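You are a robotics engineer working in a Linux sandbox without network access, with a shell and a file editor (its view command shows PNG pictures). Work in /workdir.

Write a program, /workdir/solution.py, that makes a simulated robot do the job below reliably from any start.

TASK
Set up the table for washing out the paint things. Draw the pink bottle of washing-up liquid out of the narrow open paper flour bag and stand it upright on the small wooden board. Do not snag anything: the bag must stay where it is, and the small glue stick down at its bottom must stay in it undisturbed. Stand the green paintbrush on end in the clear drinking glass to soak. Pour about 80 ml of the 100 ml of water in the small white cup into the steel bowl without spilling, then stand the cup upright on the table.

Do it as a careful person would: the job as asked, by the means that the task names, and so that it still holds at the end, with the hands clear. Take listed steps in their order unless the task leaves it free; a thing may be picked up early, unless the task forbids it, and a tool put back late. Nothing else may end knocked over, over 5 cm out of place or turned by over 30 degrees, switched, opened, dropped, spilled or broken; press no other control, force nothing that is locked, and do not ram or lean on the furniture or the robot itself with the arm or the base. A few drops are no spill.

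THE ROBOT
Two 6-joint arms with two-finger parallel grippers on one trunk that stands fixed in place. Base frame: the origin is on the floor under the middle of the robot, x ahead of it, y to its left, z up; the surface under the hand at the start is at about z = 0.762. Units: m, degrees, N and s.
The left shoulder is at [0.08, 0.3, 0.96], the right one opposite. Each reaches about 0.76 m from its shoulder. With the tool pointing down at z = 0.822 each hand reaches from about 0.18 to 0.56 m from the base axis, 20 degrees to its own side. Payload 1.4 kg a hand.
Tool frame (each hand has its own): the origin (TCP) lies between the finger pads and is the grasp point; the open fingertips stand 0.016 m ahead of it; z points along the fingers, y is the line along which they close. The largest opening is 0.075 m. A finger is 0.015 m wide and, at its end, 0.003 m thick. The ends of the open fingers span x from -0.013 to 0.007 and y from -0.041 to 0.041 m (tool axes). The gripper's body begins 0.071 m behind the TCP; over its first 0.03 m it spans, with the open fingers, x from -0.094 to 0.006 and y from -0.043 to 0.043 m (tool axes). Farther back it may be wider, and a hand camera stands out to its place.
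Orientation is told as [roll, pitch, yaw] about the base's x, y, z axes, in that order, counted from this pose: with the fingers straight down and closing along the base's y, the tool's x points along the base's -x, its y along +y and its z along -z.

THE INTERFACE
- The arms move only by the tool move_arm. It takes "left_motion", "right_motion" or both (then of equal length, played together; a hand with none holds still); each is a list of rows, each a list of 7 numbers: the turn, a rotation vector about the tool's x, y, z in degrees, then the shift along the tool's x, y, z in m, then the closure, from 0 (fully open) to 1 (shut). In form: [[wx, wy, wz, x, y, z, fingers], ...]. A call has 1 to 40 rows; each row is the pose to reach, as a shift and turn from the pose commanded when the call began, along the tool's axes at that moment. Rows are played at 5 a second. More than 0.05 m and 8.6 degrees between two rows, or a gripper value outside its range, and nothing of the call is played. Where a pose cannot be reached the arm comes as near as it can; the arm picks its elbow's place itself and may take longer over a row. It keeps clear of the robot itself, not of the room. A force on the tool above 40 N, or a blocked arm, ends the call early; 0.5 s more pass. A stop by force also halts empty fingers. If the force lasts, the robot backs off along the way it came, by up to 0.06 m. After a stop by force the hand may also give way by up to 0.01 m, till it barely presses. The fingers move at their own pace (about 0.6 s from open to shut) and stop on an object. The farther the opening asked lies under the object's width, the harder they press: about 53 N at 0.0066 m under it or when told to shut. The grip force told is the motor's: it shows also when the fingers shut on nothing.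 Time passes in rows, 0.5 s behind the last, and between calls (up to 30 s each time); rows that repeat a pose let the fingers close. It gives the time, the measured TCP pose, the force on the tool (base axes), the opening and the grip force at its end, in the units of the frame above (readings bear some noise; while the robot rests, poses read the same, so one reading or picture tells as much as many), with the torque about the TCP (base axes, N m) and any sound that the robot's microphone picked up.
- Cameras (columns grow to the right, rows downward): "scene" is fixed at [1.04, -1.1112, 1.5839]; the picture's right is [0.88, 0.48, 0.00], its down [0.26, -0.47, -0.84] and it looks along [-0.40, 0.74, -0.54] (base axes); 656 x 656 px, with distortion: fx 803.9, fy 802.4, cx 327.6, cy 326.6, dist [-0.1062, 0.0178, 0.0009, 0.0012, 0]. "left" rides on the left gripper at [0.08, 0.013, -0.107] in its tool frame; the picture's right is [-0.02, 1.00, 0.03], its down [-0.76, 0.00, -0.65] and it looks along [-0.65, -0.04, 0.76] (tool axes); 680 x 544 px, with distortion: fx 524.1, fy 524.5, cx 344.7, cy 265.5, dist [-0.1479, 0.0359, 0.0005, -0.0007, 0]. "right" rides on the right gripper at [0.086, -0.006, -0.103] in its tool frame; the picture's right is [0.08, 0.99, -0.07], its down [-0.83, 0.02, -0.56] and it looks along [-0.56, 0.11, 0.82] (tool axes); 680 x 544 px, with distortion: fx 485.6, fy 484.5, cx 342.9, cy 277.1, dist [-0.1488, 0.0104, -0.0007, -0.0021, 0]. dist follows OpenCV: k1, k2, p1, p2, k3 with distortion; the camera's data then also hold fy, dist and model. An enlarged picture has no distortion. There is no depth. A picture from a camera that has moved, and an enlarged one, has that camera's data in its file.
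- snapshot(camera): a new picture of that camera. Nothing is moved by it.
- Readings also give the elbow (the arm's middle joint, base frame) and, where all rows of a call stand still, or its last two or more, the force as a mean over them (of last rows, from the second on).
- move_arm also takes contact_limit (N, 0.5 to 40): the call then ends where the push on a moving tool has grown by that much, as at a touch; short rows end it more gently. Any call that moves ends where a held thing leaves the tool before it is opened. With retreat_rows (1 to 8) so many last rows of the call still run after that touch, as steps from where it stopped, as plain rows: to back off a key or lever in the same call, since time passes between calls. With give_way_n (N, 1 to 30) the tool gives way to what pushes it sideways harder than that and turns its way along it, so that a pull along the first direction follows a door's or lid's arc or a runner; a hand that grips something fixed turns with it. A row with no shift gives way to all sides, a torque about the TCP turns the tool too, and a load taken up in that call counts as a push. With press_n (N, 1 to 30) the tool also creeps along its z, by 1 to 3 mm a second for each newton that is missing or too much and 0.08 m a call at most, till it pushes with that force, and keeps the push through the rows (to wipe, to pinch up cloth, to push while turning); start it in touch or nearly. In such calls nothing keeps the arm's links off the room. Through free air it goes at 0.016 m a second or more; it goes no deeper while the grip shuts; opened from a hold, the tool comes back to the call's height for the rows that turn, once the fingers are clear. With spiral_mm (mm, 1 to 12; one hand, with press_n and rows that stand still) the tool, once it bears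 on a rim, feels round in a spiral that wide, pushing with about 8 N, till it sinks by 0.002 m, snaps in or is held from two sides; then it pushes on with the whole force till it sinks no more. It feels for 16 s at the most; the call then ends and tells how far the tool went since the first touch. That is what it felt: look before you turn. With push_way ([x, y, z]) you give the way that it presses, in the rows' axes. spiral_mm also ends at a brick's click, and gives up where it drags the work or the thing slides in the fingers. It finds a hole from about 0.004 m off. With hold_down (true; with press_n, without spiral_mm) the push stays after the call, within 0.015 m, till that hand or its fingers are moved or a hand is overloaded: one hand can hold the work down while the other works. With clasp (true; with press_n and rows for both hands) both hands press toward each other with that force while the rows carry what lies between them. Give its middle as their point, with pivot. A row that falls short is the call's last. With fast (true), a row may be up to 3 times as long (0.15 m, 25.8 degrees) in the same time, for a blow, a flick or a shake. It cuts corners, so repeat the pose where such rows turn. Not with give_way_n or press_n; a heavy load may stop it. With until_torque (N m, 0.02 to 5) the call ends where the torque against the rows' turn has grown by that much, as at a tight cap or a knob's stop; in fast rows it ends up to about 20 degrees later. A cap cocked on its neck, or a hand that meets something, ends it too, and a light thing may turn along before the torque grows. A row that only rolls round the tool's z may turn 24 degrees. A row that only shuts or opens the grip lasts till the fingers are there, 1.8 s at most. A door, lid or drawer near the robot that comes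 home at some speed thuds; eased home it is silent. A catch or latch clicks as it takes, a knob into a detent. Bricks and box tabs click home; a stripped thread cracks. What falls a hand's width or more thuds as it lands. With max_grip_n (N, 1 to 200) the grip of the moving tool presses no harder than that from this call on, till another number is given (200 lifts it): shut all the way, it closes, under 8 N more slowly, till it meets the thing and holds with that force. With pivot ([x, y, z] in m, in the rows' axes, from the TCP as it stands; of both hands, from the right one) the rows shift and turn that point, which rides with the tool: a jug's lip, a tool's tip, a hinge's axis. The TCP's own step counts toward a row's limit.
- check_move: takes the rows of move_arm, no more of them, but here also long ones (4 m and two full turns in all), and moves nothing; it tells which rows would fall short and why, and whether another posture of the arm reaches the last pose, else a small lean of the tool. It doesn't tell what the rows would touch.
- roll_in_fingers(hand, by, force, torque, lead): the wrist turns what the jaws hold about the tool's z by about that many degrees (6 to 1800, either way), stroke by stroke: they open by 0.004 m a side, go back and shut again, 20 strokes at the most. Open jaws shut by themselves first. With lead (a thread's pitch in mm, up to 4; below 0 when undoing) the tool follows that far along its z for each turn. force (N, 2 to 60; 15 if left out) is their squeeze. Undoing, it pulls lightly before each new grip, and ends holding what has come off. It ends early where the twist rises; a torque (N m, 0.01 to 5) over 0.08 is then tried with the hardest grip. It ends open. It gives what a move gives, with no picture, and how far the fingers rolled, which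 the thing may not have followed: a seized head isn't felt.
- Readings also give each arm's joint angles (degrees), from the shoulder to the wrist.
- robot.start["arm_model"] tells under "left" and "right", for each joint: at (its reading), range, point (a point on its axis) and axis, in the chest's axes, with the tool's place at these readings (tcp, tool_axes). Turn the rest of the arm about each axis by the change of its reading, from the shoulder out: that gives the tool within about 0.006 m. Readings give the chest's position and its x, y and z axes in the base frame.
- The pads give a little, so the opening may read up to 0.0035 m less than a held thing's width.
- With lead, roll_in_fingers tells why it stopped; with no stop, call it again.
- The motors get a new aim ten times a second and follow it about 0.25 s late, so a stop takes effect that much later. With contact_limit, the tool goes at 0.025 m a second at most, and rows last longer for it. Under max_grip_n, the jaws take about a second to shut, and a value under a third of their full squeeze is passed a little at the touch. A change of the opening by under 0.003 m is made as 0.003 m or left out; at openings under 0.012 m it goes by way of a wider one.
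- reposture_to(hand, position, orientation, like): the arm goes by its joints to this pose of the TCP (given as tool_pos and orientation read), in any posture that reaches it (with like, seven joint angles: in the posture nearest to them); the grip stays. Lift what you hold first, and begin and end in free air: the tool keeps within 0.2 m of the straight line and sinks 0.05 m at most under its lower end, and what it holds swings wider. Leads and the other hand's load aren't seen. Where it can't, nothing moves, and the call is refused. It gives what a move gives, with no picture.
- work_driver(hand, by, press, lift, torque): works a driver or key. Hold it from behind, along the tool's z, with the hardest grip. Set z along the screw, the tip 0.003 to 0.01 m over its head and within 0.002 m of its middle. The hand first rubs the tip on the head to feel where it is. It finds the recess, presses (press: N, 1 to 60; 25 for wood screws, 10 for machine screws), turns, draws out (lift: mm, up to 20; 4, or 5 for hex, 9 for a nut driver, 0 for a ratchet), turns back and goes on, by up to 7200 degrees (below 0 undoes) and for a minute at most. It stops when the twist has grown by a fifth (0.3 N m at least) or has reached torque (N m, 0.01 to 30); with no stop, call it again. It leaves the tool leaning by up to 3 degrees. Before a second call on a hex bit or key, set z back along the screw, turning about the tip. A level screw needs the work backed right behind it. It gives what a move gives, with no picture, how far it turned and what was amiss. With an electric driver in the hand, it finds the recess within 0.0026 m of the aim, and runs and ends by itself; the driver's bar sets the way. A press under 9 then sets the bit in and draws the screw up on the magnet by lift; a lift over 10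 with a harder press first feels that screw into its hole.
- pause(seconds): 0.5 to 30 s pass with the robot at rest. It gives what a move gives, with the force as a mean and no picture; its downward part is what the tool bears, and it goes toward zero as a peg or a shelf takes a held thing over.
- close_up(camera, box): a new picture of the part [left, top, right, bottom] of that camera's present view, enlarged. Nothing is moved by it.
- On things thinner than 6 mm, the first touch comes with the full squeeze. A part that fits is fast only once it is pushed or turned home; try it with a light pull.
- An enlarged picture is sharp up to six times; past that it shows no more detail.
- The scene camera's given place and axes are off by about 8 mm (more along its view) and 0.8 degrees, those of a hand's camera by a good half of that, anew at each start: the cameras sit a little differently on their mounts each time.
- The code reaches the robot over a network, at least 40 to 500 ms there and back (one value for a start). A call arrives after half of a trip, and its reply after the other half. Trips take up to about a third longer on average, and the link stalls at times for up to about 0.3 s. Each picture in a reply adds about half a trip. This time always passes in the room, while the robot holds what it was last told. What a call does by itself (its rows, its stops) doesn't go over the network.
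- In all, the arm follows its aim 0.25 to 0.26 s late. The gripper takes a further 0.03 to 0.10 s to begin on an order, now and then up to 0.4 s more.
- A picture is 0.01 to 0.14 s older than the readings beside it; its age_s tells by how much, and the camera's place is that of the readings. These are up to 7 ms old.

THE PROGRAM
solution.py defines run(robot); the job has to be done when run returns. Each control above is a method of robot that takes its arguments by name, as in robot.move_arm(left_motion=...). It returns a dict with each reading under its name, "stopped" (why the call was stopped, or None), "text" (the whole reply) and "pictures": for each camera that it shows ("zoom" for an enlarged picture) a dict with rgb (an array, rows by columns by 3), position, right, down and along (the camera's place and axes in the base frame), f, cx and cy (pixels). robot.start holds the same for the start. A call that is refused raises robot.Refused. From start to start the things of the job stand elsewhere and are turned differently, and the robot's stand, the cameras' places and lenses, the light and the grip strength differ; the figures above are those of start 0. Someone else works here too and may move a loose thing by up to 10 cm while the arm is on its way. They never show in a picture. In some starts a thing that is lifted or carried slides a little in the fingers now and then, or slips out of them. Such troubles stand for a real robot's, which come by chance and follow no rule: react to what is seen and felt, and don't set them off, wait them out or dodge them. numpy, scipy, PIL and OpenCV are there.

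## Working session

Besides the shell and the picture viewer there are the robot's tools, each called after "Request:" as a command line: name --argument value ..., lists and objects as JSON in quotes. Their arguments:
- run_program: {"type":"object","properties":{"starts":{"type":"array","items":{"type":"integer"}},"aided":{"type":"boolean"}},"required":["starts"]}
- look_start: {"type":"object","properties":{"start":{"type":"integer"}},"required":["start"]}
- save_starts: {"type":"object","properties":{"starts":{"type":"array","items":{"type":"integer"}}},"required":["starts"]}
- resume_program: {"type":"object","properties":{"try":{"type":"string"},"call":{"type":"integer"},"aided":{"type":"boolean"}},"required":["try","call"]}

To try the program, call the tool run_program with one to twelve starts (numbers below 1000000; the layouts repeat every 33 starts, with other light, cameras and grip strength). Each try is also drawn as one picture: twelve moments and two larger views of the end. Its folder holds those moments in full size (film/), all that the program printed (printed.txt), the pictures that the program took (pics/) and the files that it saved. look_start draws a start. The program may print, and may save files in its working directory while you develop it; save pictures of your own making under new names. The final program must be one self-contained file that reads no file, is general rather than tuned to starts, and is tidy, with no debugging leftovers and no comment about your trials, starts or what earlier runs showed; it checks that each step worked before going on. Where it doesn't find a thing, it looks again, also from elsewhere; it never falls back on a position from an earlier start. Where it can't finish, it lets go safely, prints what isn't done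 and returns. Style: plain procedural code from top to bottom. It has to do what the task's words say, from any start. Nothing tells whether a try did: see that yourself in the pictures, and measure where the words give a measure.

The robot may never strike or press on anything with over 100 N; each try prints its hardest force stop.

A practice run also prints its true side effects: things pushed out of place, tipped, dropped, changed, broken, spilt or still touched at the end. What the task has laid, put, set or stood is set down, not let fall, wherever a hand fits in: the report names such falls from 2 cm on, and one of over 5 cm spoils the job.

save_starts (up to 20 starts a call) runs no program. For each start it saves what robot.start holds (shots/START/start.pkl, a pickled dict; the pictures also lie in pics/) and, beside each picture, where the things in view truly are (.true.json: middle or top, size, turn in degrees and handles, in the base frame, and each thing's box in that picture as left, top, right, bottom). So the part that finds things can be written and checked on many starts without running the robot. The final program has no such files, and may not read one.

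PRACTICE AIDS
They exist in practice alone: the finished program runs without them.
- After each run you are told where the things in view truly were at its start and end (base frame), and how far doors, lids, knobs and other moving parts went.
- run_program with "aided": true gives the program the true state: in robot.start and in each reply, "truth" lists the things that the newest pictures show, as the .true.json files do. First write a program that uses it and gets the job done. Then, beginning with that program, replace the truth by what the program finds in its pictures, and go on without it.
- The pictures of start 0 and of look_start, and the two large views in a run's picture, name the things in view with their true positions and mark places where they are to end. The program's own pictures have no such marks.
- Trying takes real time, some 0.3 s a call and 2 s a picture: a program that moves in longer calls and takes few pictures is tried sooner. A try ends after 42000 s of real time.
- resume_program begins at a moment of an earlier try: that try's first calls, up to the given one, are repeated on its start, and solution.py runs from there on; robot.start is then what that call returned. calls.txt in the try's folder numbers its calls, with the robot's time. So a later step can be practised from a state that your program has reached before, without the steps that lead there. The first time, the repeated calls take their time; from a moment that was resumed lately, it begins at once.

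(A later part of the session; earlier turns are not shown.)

View /workdir/v/m.jpg

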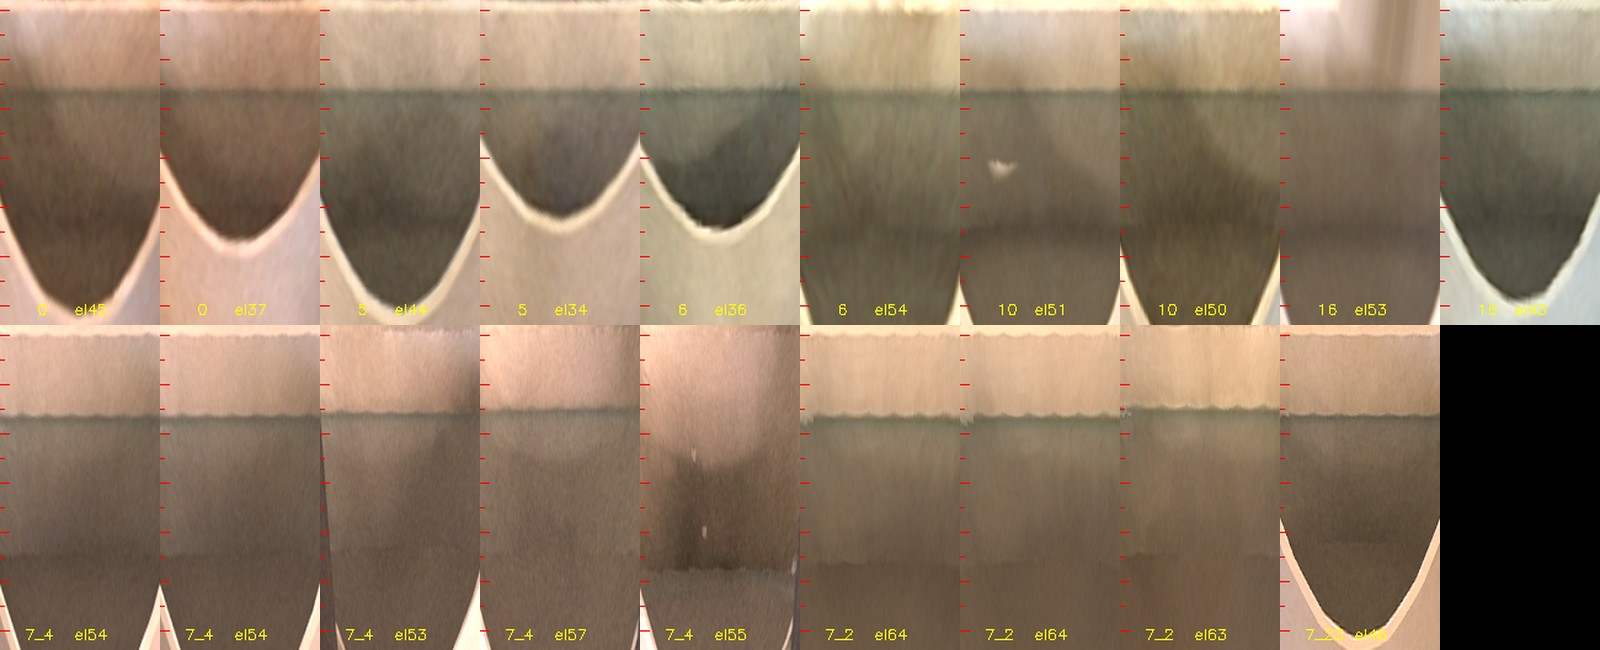

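```bash
cd /workdir && wc -l src/*.py dev/*.py && cat build.sh && cat src/a_geom.py src/b_vision.py
```

```text
   161 src/a_geom.py
   274 src/b_vision.py
   179 src/c_know.py
   136 src/d_room.py
   143 src/e_look.py
   134 src/f_move.py
    98 src/g_find.py
   195 src/h_plan.py
   223 src/i_steps.py
     8 dev/base.py
    34 dev/cal1.py
    23 dev/cal2.py
    73 dev/cal3.py
    41 dev/dbg.py
    14 dev/exp1.py
    42 dev/exp2.py
    38 dev/exp3.py
    85 dev/kin0.py
    31 dev/metric.py
    35 dev/ov.py
    16 dev/pourtest.py
    42 dev/pre.py
    32 dev/shapefit.py
    21 dev/t1.py
    10 dev/t2.py
    38 dev/t3.py
    15 dev/t4.py
    31 dev/t5.py
    15 dev/t6.py
     9 dev/t7.py
    16 dev/t8.py
    13 dev/t9.py
  2225 total
cd /workdir; cat src/*.py dev/dbg.py $@ > solution.py; python3 -m py_compile solution.py && wc -l solution.py
"""Set up the table for washing paint things: bottle onto the board, brush into the glass, water into the bowl."""
import cv2
import numpy as np
from scipy.spatial.transform import Rotation

# Lengths are in metres and angles in radians. A pose is a 4 x 4 matrix; most helpers also take stacks of them.
DEG = np.pi / 180
UP = np.array([0.0, 0.0, 1.0])


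# ---------------------------------------------------------------- poses

def turn(axis, angle):
    """Rotation about the x (0), y (1) or z (2) axis."""
    angle = np.asarray(angle, float)
    i, j = (axis + 1) % 3, (axis + 2) % 3
    rot = np.zeros(angle.shape + (3, 3))
    rot[..., axis, axis] = 1
    rot[..., i, i] = rot[..., j, j] = np.cos(angle)
    rot[..., j, i] = np.sin(angle)
    rot[..., i, j] = -np.sin(angle)
    return rot


def from_vector(vector):
    vector = np.array(vector, float)
    return Rotation.from_rotvec(vector.reshape(-1, 3)).as_matrix().reshape(vector.shape + (3,))


def to_vector(rot):
    return Rotation.from_matrix(rot.reshape(-1, 3, 3)).as_rotvec().reshape(rot.shape[:-1])


def pose(rot=np.eye(3), at=(0, 0, 0)):
    at = np.asarray(at, float)
    out = np.zeros(np.broadcast_shapes(rot.shape[:-2], at.shape[:-1]) + (4, 4))
    out[..., :3, :3], out[..., :3, 3], out[..., 3, 3] = rot, at, 1
    return out


def inverse(frame):
    rot = np.swapaxes(frame[..., :3, :3], -1, -2)
    return pose(rot, -(rot @ frame[..., :3, 3:])[..., 0])


def carried(frame, points):
    """Points given in a frame, in the axes that the frame is given in."""
    return np.asarray(points) @ np.swapaxes(frame[..., :3, :3], -1, -2) + frame[..., None, :3, 3]


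def shifted(frame, by):
    return pose(frame[..., :3, :3], frame[..., :3, 3] + by)


def nudged(frame, change):
    """The frame shifted by change[:3] and turned about its own origin by change[3:]."""
    return pose(from_vector(change[..., 3:]) @ frame[..., :3, :3], frame[..., :3, 3] + change[..., :3])


def difference(a, b):
    """The change that nudges frame a onto frame b."""
    rot = b[..., :3, :3] @ np.swapaxes(a[..., :3, :3], -1, -2)
    return np.concatenate([b[..., :3, 3] - a[..., :3, 3], to_vector(rot)], -1)


def xyz(x, y, z):
    return np.stack(np.broadcast_arrays(x, y, z), -1).astype(float)


def length(vector):
    return np.sqrt(np.einsum("...i,...i->...", vector, vector))


def unit(vector):
    return vector / (length(vector)[..., None] + 1e-12)


def heading(vector):
    return np.arctan2(vector[..., 1], vector[..., 0])


# ---------------------------------------------------------------- the arms

UPPER_ARM, FOREARM, ELBOW_CRANK, WRIST, SHOULDER_OUT = 0.264, 0.2522, 13.76 * DEG, 0.0739, 0.02
WRIST_TO_TCP = np.array([0.044, 0.0, 0.1664])
SHOULDER_LEAN = -0.89 * DEG
JOINT_LOW = np.array([-148, -88, 17, -88, 2, -118]) * DEG
JOINT_HIGH = np.array([173, 118, 175, 88, 178, 118]) * DEG
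WIDEST_GAP = 0.075

# The motors' stiffness (N m a radian) and friction, and how the joints give and rattle beyond what the motors read.
STIFFNESS = np.array([80.0, 80, 80, 10, 10, 10])
FRICTION = np.array([0.25, 0.7, 0.6, 0.3, 0.25, 0.35]) * DEG
GIVE = np.array([0, 0.05, 0.02, 0.33, 0.29, 0.3]) * DEG
PLAY = np.array([0.11, 0.11, 0.11, 0.13, 0.17, 0.0]) * DEG
OWN_WEIGHT = np.array([0, 21.0, 15.5, 12.0, 8.0, 8.0])


def arm_frames(arm, q):
    """Frames at the six joints, then the tool's, for joint angles q."""
    side = arm["side"]
    steps = [(turn(2, side * q[..., 0]), [0, 0, 0]),
             (turn(1, q[..., 1]), [SHOULDER_OUT, 0, 0]),
             (turn(1, q[..., 2] - ELBOW_CRANK), [0, 0, UPPER_ARM]),
             (turn(1, q[..., 3] + ELBOW_CRANK), [0, 0, FOREARM]),
             (turn(0, side * (q[..., 4] - np.pi / 2)), [0, 0, WRIST]),
             (turn(2, side * q[..., 5]), [0, 0, 0]),
             (np.eye(3), WRIST_TO_TCP)]
    frames = [arm["base"]]
    for step in steps:
        frames.append(frames[-1] @ pose(*step))
    return frames[1:]


def tool_at(arm, q):
    return arm_frames(arm, q)[-1]


def joints_for(arm, tool):
    """Joint angles that give a tool pose, limits aside. Where the arm is too short, the elbow is past its limit."""
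    side, tool = arm["side"], inverse(arm["base"]) @ tool
    wrist = tool[..., :3, 3] - tool[..., :3, :3] @ WRIST_TO_TCP
    swing = heading(wrist)
    rot = turn(2, -swing) @ tool[..., :3, :3]
    pitch = (np.arctan2(rot[..., 0, 2], rot[..., 2, 2]) + 1) % (2 * np.pi) - 1
    out = length(wrist[..., :2]) - SHOULDER_OUT - WRIST * np.sin(pitch)
    up = wrist[..., 2] - WRIST * np.cos(pitch)
    cosine = (out ** 2 + up ** 2 - UPPER_ARM ** 2 - FOREARM ** 2) / (2 * UPPER_ARM * FOREARM)
    bend = np.arccos(np.clip(cosine, -1, 1)) - np.maximum(cosine - 1, 0)
    lean = np.arctan2(out, up) - np.arctan2(FOREARM * np.sin(bend), UPPER_ARM + FOREARM * np.cos(bend))
    elbow = bend + ELBOW_CRANK
    return np.stack([side * swing, lean, elbow, pitch - lean - elbow,
                     np.pi / 2 - side * np.arcsin(np.clip(rot[..., 1, 2], -1, 1)),
                     side * np.arctan2(rot[..., 1, 0], rot[..., 1, 1])], -1)


def joint_room(arm, q):
    """The least angle left to any joint limit; negative where the posture can't be had."""
    low, high = JOINT_LOW + np.maximum(arm["offsets"], 0), JOINT_HIGH + np.minimum(arm["offsets"], 0)
    return np.minimum(q - low, high - q).min(-1)


def levers(arm, q, point):
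    """Torque on each joint from one newton of weight hanging at a point of the tool."""
    frames = arm_frames(arm, q)
    at = carried(frames[-1], [point])[..., 0, :]
    signs = [arm["side"], 1, 1, 1, arm["side"], arm["side"]]
    return np.stack([-sign * np.cross(frame[..., :3, axis], at - frame[..., :3, 3])[..., 2]
                     for frame, axis, sign in zip(frames, [2, 1, 1, 1, 0, 2], signs)], -1)


def bending(arm, q, way, weight):
    """By how much the joints lie beyond their motors, under the arm's weight and a load."""
    torque = OWN_WEIGHT * levers(arm, q, [-0.033, 0, -0.095]) + np.asarray(weight)[..., None] * levers(arm, q, arm["hook"])
    rattle = np.where(np.arange(6) == 0, -way, np.tanh(torque / 0.1))
    return GIVE * torque + PLAY * rattle


def pointing(azimuth, pitch):
    """Tool axes with the fingers pitched below the horizontal, closing level, and the hand camera underneath."""
    return turn(2, azimuth) @ turn(1, np.pi / 2 + pitch)

# ---------------------------------------------------------------- the things' shapes

# A thing's frame lies in the middle of its foot with z up; the brush's lies in its middle with x toward the bristles.
CUP_HEIGHT, CUP_TOP, CUP_FOOT, CUP_WALL, CUP_FLOOR = 0.060, 0.0338, 0.0305, 0.0033, 0.005
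BOWL_HEIGHT, BOWL_TOP = 0.092, 0.1095
GLASS_HEIGHT, GLASS_TOP, GLASS_FLOOR = 0.096, 0.0377, 0.009
BOTTLE_HEIGHT, COLLAR_HEIGHT, COLLAR_RADIUS = 0.225, 0.203, 0.015
BOARD_HALF = np.array([0.055, 0.09, 0.006])
BAG_HALF, BAG_FLOOR = np.array([0.0605, 0.0405, 0.094]), 0.003
BRUSH_HALF, BRUSH_RADIUS = 0.101, 0.0065

# Colour axes along which a thing stands out from what is behind it; ANY takes every kind of edge.
ANY = np.zeros(3)
LIGHT = unit(np.array([1.0, 1.0, 1.0]))
GREEN = unit(np.array([-1.0, 1.6, -0.6]))
PINK = unit(np.array([0.7, -1.2, 0.5]))
WOOD = unit(np.array([1.0, 0.1, -1.0]))


def arc(radius, z, middle=0.0, half=np.pi):
    angle = middle + np.linspace(-half, half, 49)
    return xyz(radius * np.cos(angle), radius * np.sin(angle), z)


def grazing(eye, radius, z, slope):
    """How far round from the eye's side a cone's wall turns out of sight."""
    return np.arccos(np.clip((radius + slope * (eye[2] - z)) / (length(eye[:2]) + 1e-9), -1, 1))


def flanks(eye, low, high):
    """The two outline edges of a cone's wall between two (radius, z) rings."""
    half = grazing(eye, *low, (high[0] - low[0]) / (high[1] - low[1]))
    radius, z = np.array([low, high]).T
    angles = [heading(eye) - half, heading(eye) + half] if 0.1 < half < 3.0 else []
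    return [xyz(radius * np.cos(a), radius * np.sin(a), z) for a in angles]


def cup_edges(eye):
    front, half = heading(eye), grazing(eye, CUP_FOOT, 0, (CUP_TOP - CUP_FOOT) / CUP_HEIGHT)
    middle, top = UP * CUP_HEIGHT / 2, UP * CUP_HEIGHT
    edges = [(line, middle, ANY) for line in flanks(eye, (CUP_FOOT, 0), (CUP_TOP, CUP_HEIGHT))]
    near, far = (front, half), (front + np.pi, np.pi - half)
    edges.append((arc(CUP_FOOT, 0, *(near if eye[2] > 0 else far)), middle, ANY))
    edges.append((arc(CUP_TOP, CUP_HEIGHT, *(far if eye[2] > CUP_HEIGHT else near)), middle, ANY))
    if eye[2] - CUP_HEIGHT > 0.1 * length(eye):
        edges.append((arc(CUP_TOP - CUP_WALL, CUP_HEIGHT), top, -LIGHT))
    return edges


def bowl_edges(eye):
    return [(arc(BOWL_TOP, BOWL_HEIGHT - 0.001), UP * BOWL_HEIGHT, ANY)]


def glass_edges(eye):
    front, half = heading(eye), grazing(eye, 0.0285, 0, 0.055)
    lines = flanks(eye, (0.0353, 0.055), (GLASS_TOP, 0.094)) + flanks(eye, (0.0293, 0.005), (0.0315, 0.043))
    lines += [arc(0.0363, GLASS_HEIGHT), arc(0.0285, 0.042), arc(0.0281, 0.001, front, half),
              arc(0.027, GLASS_FLOOR, front, half)]
    return [(line, UP * 0.05, ANY) for line in lines]


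def bottle_edges(eye):
    front, half = heading(eye), grazing(eye, COLLAR_RADIUS, 0, 0)
    cap = flanks(eye, (COLLAR_RADIUS, 0.196), (COLLAR_RADIUS, 0.208)) + flanks(eye, (0.0097, 0.215), (0.009, 0.222))
    edges = [(line, UP * 0.21, ANY) for line in cap + [arc(0.0083, 0.2237, front + np.pi, np.pi - half)]]
    edges.append((arc(COLLAR_RADIUS, 0.195, front, 0.8 * half), UP * 0.21, -PINK))
    neck = [flanks(eye, (0.0175, 0.175), (0.014, 0.188))]
    return edges + [(line, UP * 0.18, PINK) for lines in neck for line in lines]


def rounded(half_x, half_y, corner):
    """A rectangle with round corners, as a closed line and its outward directions."""
    angle = np.concatenate([np.linspace(k, k + 1, 6) for k in range(4)] + [[0.0]]) * np.pi / 2
    signs = np.repeat([[1, 1, 0], [-1, 1, 0], [-1, -1, 0], [1, -1, 0], [1, 1, 0]], [6, 6, 6, 6, 1], axis=0)
    outward = xyz(np.cos(angle), np.sin(angle), 0)
    return signs * xyz(half_x - corner, half_y - corner, 0) + corner * outward, outward


def board_edges(eye):
    line, outward = rounded(BOARD_HALF[0], BOARD_HALF[1], 0.0155)
    line[:, 2] = np.where(((eye - line) * outward).sum(1) > 0, 0.0015, 0.0105)
    return [(line, UP * 0.006, WOOD)]


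def bag_edges(eye):
    ring, outward = rounded(0.058, 0.037, 0.012)
    bearing = heading((ring - eye) @ turn(2, heading(-eye)))
    facing = ((eye - ring) * outward).sum(1) > 0
    lines = [ring[k] + xyz(0, 0, [0.025, 0.165]) for k in (bearing.argmin(), bearing.argmax()) if facing.any()]
    lines += [ring[k:k + 2] + 0.005 * UP for k in np.flatnonzero(facing[:-1] & facing[1:])]
    return [(line, UP * 0.1, ANY) for line in lines + [ring + 0.1815 * UP]]


def brush_edges(eye):
    side = unit(np.cross([1.0, 0, 0], eye))
    toward = np.cross(side, [1.0, 0, 0])
    across = np.linspace(-0.9, 0.9, 7)[:, None]
    near = BRUSH_RADIUS * (np.sin(across) * side + np.cos(across) * toward)
    edges = [(xyz([-0.097, 0.046], 0, 0) + s * BRUSH_RADIUS * side, 0 * UP, GREEN) for s in (-1, 1)]
    ends = [((near if eye[0] > -BRUSH_HALF else -near) + [-0.1, 0, 0], 0 * UP, GREEN),
            (near + [0.049, 0, 0], 0 * UP, GREEN)]
    return edges + 3 * ends


def finger_edges(eye):
    """The outline of the wide open fingers, in the tool's frame."""
    outer = np.array([[0.006, 0.0396, 0.0145], [0.007, 0.0439, -0.0135], [0.007, 0.0554, -0.041]])
    inner = np.array([[0.005, 0.0375, 0.0161], [-0.0087, 0.0375, 0.0155], [-0.0422, 0.0379, -0.032]])
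    return [(line * [1, s, 1], xyz(0.007, s * 0.0375, -0.02), ANY) for line in (outer, inner) for s in (-1, 1)]


# For each thing: its edges as seen from an eye, and the middle and radius of a ball that holds them.
SHAPES = {"cup": (cup_edges, [0, 0, 0.03], 0.045), "bowl": (bowl_edges, [0, 0, 0.09], 0.11),
          "glass": (glass_edges, [0, 0, 0.05], 0.06), "bottle": (bottle_edges, [0, 0, 0.195], 0.035),
          "board": (board_edges, [0, 0, 0.006], 0.105), "brush": (brush_edges, [-0.02, 0, 0], 0.085),
          "bag": (bag_edges, [0, 0, 0.1], 0.115), "fingers": (finger_edges, [0, 0, -0.01], 0.06)}


def edge_points(name, eye):
    """Evenly spaced points on a thing's edges, each with its tangent, a point on the inner side and its colour axis."""
    make, _, radius = SHAPES[name]
    parts = []
    for line, inside, colour in make(eye):
        run = np.r_[0, np.cumsum(length(np.diff(line, axis=0)))]
        count = int(round(run[-1] / (radius / 16)))
        at = (np.arange(count) + 0.5) / max(count, 1) * run[-1]
        k = np.searchsorted(run, at)
        tangent = unit(line[k] - line[k - 1])
        parts.append(np.broadcast_arrays(line[k] + tangent * (at - run[k])[:, None], tangent, inside, colour))
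    return np.concatenate(parts, 1)


# ---------------------------------------------------------------- measuring in pictures

def told_camera(picture):
    u, _, vt = np.linalg.svd(np.array([picture["right"], picture["down"], picture["along"]]).T)
    return pose(u @ vt, picture["position"])


def pixels(picture, points):
    """Where points in the camera's own axes show in a picture; far outside it for those beside or behind the lens."""
    depth = np.maximum(points[..., 2], 1e-4)
    x, y = points[..., 0] / depth, points[..., 1] / depth
    k1, k2, p1, p2, k3 = picture.get("dist", np.zeros(5))
    r = np.minimum(x * x + y * y, 1.5)
    gain = 1 + r * (k1 + r * (k2 + r * k3))
    skew = 2 * np.clip(p2 * x + p1 * y, -0.01, 0.01)
    return np.stack([picture["f"] * (x * (gain + skew) + p2 * r) + picture["cx"],
                     picture.get("fy", picture["f"]) * (y * (gain + skew) + p1 * r) + picture["cy"]], -1)


def in_picture(picture, points, margin=3):
    at = pixels(picture, points)
    return ((at > margin) & (at < np.array(picture["rgb"].shape[1::-1]) - 1 - margin)).all(-1)


def sample(image, at):
    """The image's values at an array of (column, row) places."""
    count = at.size // 2
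    rows = np.zeros((count // 256 + 1, 256, 2), np.float32)
    rows.reshape(-1, 2)[:count] = np.clip(at, -1e4, 1e4).reshape(-1, 2)
    out = cv2.remap(image, rows, None, cv2.INTER_LINEAR, borderMode=cv2.BORDER_REPLICATE)
    return out.reshape((-1,) + image.shape[2:])[:count].reshape(at.shape[:-1] + image.shape[2:])


def straight_view(picture, middle, radius, slack):
    """The part of a picture around a point as an ideal camera aimed at that point would show it."""
    along = unit(middle)
    right = unit(np.cross([0, 1.0, 0], along))
    axes = np.array([right, np.cross(along, right), along]).T
    focal = min(110 * length(middle) / radius, 1.2 * picture["f"])
    half = int(focal * np.tan(min(1.15 * (radius + slack) / length(middle), 0.95))) + 12
    grid = (np.arange(2 * half + 1) - half) / focal
    rgb = cv2.GaussianBlur(picture["rgb"].astype(np.float32), (0, 0), max(0.4 * picture["f"] / focal, 0.3))
    image = sample(rgb, pixels(picture, xyz(grid[None], grid[:, None], 1) @ axes.T))
    return {"rgb": image, "f": focal, "cx": half, "cy": half, "axes": axes}


def slopes(image, blur):
    """The image's colour gradients along columns and rows, scaled to the height of a step."""
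    smooth = cv2.GaussianBlur(image, (0, 0), blur)
    return [cv2.Sobel(smooth, cv2.CV_32F, *order, scale=0.31 * np.hypot(blur, 1.0)) for order in ((1, 0), (0, 1))]


def edge_strength(gradients, at, normal, colour, contrast):
    """0 to 1: how clearly an edge with this outward normal and colour shows at each place."""
    gx, gy = (sample(g, at) for g in gradients)
    across = gx * normal[..., :1] + gy * normal[..., 1:]
    along = gx * normal[..., 1:] - gy * normal[..., :1]
    coloured = colour.any(-1)
    step = np.where(coloured, np.maximum(-(across * colour).sum(-1), 0), length(across))
    skew = np.where(coloured, abs((along * colour).sum(-1)), length(along))
    step = np.maximum(step - 1.5 * skew, 0)
    return step / (step + contrast)


def outline_in(view, frame, model):
    """Pixel places and outward normals of a thing's edge points."""
    points, tangents, insides, _ = model
    at, ahead, inside = (pixels(view, carried(frame, p)) for p in (points, points + 1e-3 * tangents, insides))
    normal = unit(ahead - at)[..., ::-1] * [1, -1]
    return at, normal * np.where(((at - inside) * normal).sum(-1) < 0, -1, 1)[..., None]


def best_shift(view, frame, model, middle, slack, contrast):
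    """Slide a thing's outline over the view, at several distances, and give the pose where it fits best."""
    centre = carried(frame, [middle])[0]
    span = slack * view["f"] / centre[2]
    step = np.clip(span / 22, 1.5, 4.0)
    gradients = slopes(view["rgb"], 0.6 * step)
    grid = np.arange(-int(span / step), int(span / step) + 1) * step
    shifts = np.stack(np.meshgrid(grid, grid), -1).reshape(-1, 2)
    shifts = shifts[length(shifts) <= span + 1e-6].astype(np.float32)
    depths = int(min(0.6 * slack, 0.02) / centre[2] / 0.03)
    best = (-1.0, frame)
    for nearer in np.arange(-depths, depths + 1) * 0.03:
        trial = shifted(frame, -nearer * centre)
        at, normal = (a.astype(np.float32) for a in outline_in(view, trial, model))
        score = edge_strength(gradients, at + shifts[:, None], normal, model[3].astype(np.float32), contrast).mean(1)
        if score.max() > best[0]:
            best = (score.max(), shifted(trial, np.r_[shifts[score.argmax()], 0] * centre[2] * (1 - nearer) / view["f"]))
    return best[1]


def measure(picture, name, guess, slack, unhidden, tilt=3 * DEG):
    """Fit a thing's edges near a guessed pose in the camera's axes.

    Gives the pose, the information matrix of a nudge to it, and the share of edge points that were found;
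    None if too little of the thing is in sight.
    """
    _, middle, radius = SHAPES[name]
    contrast = 5.0 if name == "glass" else 15.0

    def in_sight(frame):
        model = edge_points(name, inverse(frame)[:3, 3])
        points = carried(frame, model[0])
        keep = in_picture(picture, points) & unhidden(points)
        return model[:, keep] if keep.mean() > 0.4 else None

    model = in_sight(guess)
    if model is None:
        return None
    view = straight_view(picture, carried(guess, [middle])[0], radius, slack)
    aim = pose(view["axes"])
    first = frame = best_shift(view, inverse(aim) @ guess, model, middle, slack, contrast)
    gradients = slopes(view["rgb"], 0.8)
    offsets = np.arange(-10, 10.1, 0.5)
    prior = np.diag(np.repeat([0.01 + 0.02 * length(guess[:3, 3]), tilt], 3) ** -2.0)
    to_middle = pose(at=middle)
    for width in (4.0, 3.0, 2.5, 2.0, 1.5, 1.2, 1.0, 1.0):
        if width in (4.0, 2.0):
            model = in_sight(aim @ frame)
            if model is None:
                return None
        at, normal = outline_in(view, frame, model)
        strength = edge_strength(gradients, at[:, None] + offsets[:, None] * normal[:, None],
                                 normal[:, None], model[3][:, None], contrast)
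        before, here, after = strength[:, :-2], strength[:, 1:-1], strength[:, 2:]
        peak_at = offsets[1:-1] + 0.25 * np.clip((after - before) / (2 * here - before - after + 1e-6), -1, 1)
        pull = ((here > before) & (here >= after)) * here ** 2 * np.exp(-0.5 * (peak_at / width) ** 2)
        miss = (pull * peak_at).sum(1) / (pull.sum(1) + 1e-9)
        weight = pull.sum(1) / (pull.sum(1) + 0.1)
        trials = nudged(frame @ to_middle, 1e-5 * np.eye(6)) @ inverse(to_middle)
        slope = ((pixels(view, carried(trials, model[0])) - at) * normal).sum(-1).T / 1e-5
        information = slope.T @ (weight[:, None] * slope) / (2.5 * width) ** 2
        drift = difference(first @ to_middle, frame @ to_middle)
        change = np.linalg.solve(information + prior, slope.T @ (weight * miss) / (2.5 * width) ** 2 - prior @ drift)
        frame = nudged(frame @ to_middle, change) @ inverse(to_middle)
    both = np.kron(np.eye(2), view["axes"])
    return {"pose": aim @ frame, "information": both @ information @ both.T, "found": weight.mean(),
            "dbg": (view, at, weight), "dbg2": (model, frame, normal, miss, slope),  #DBG
            }
```

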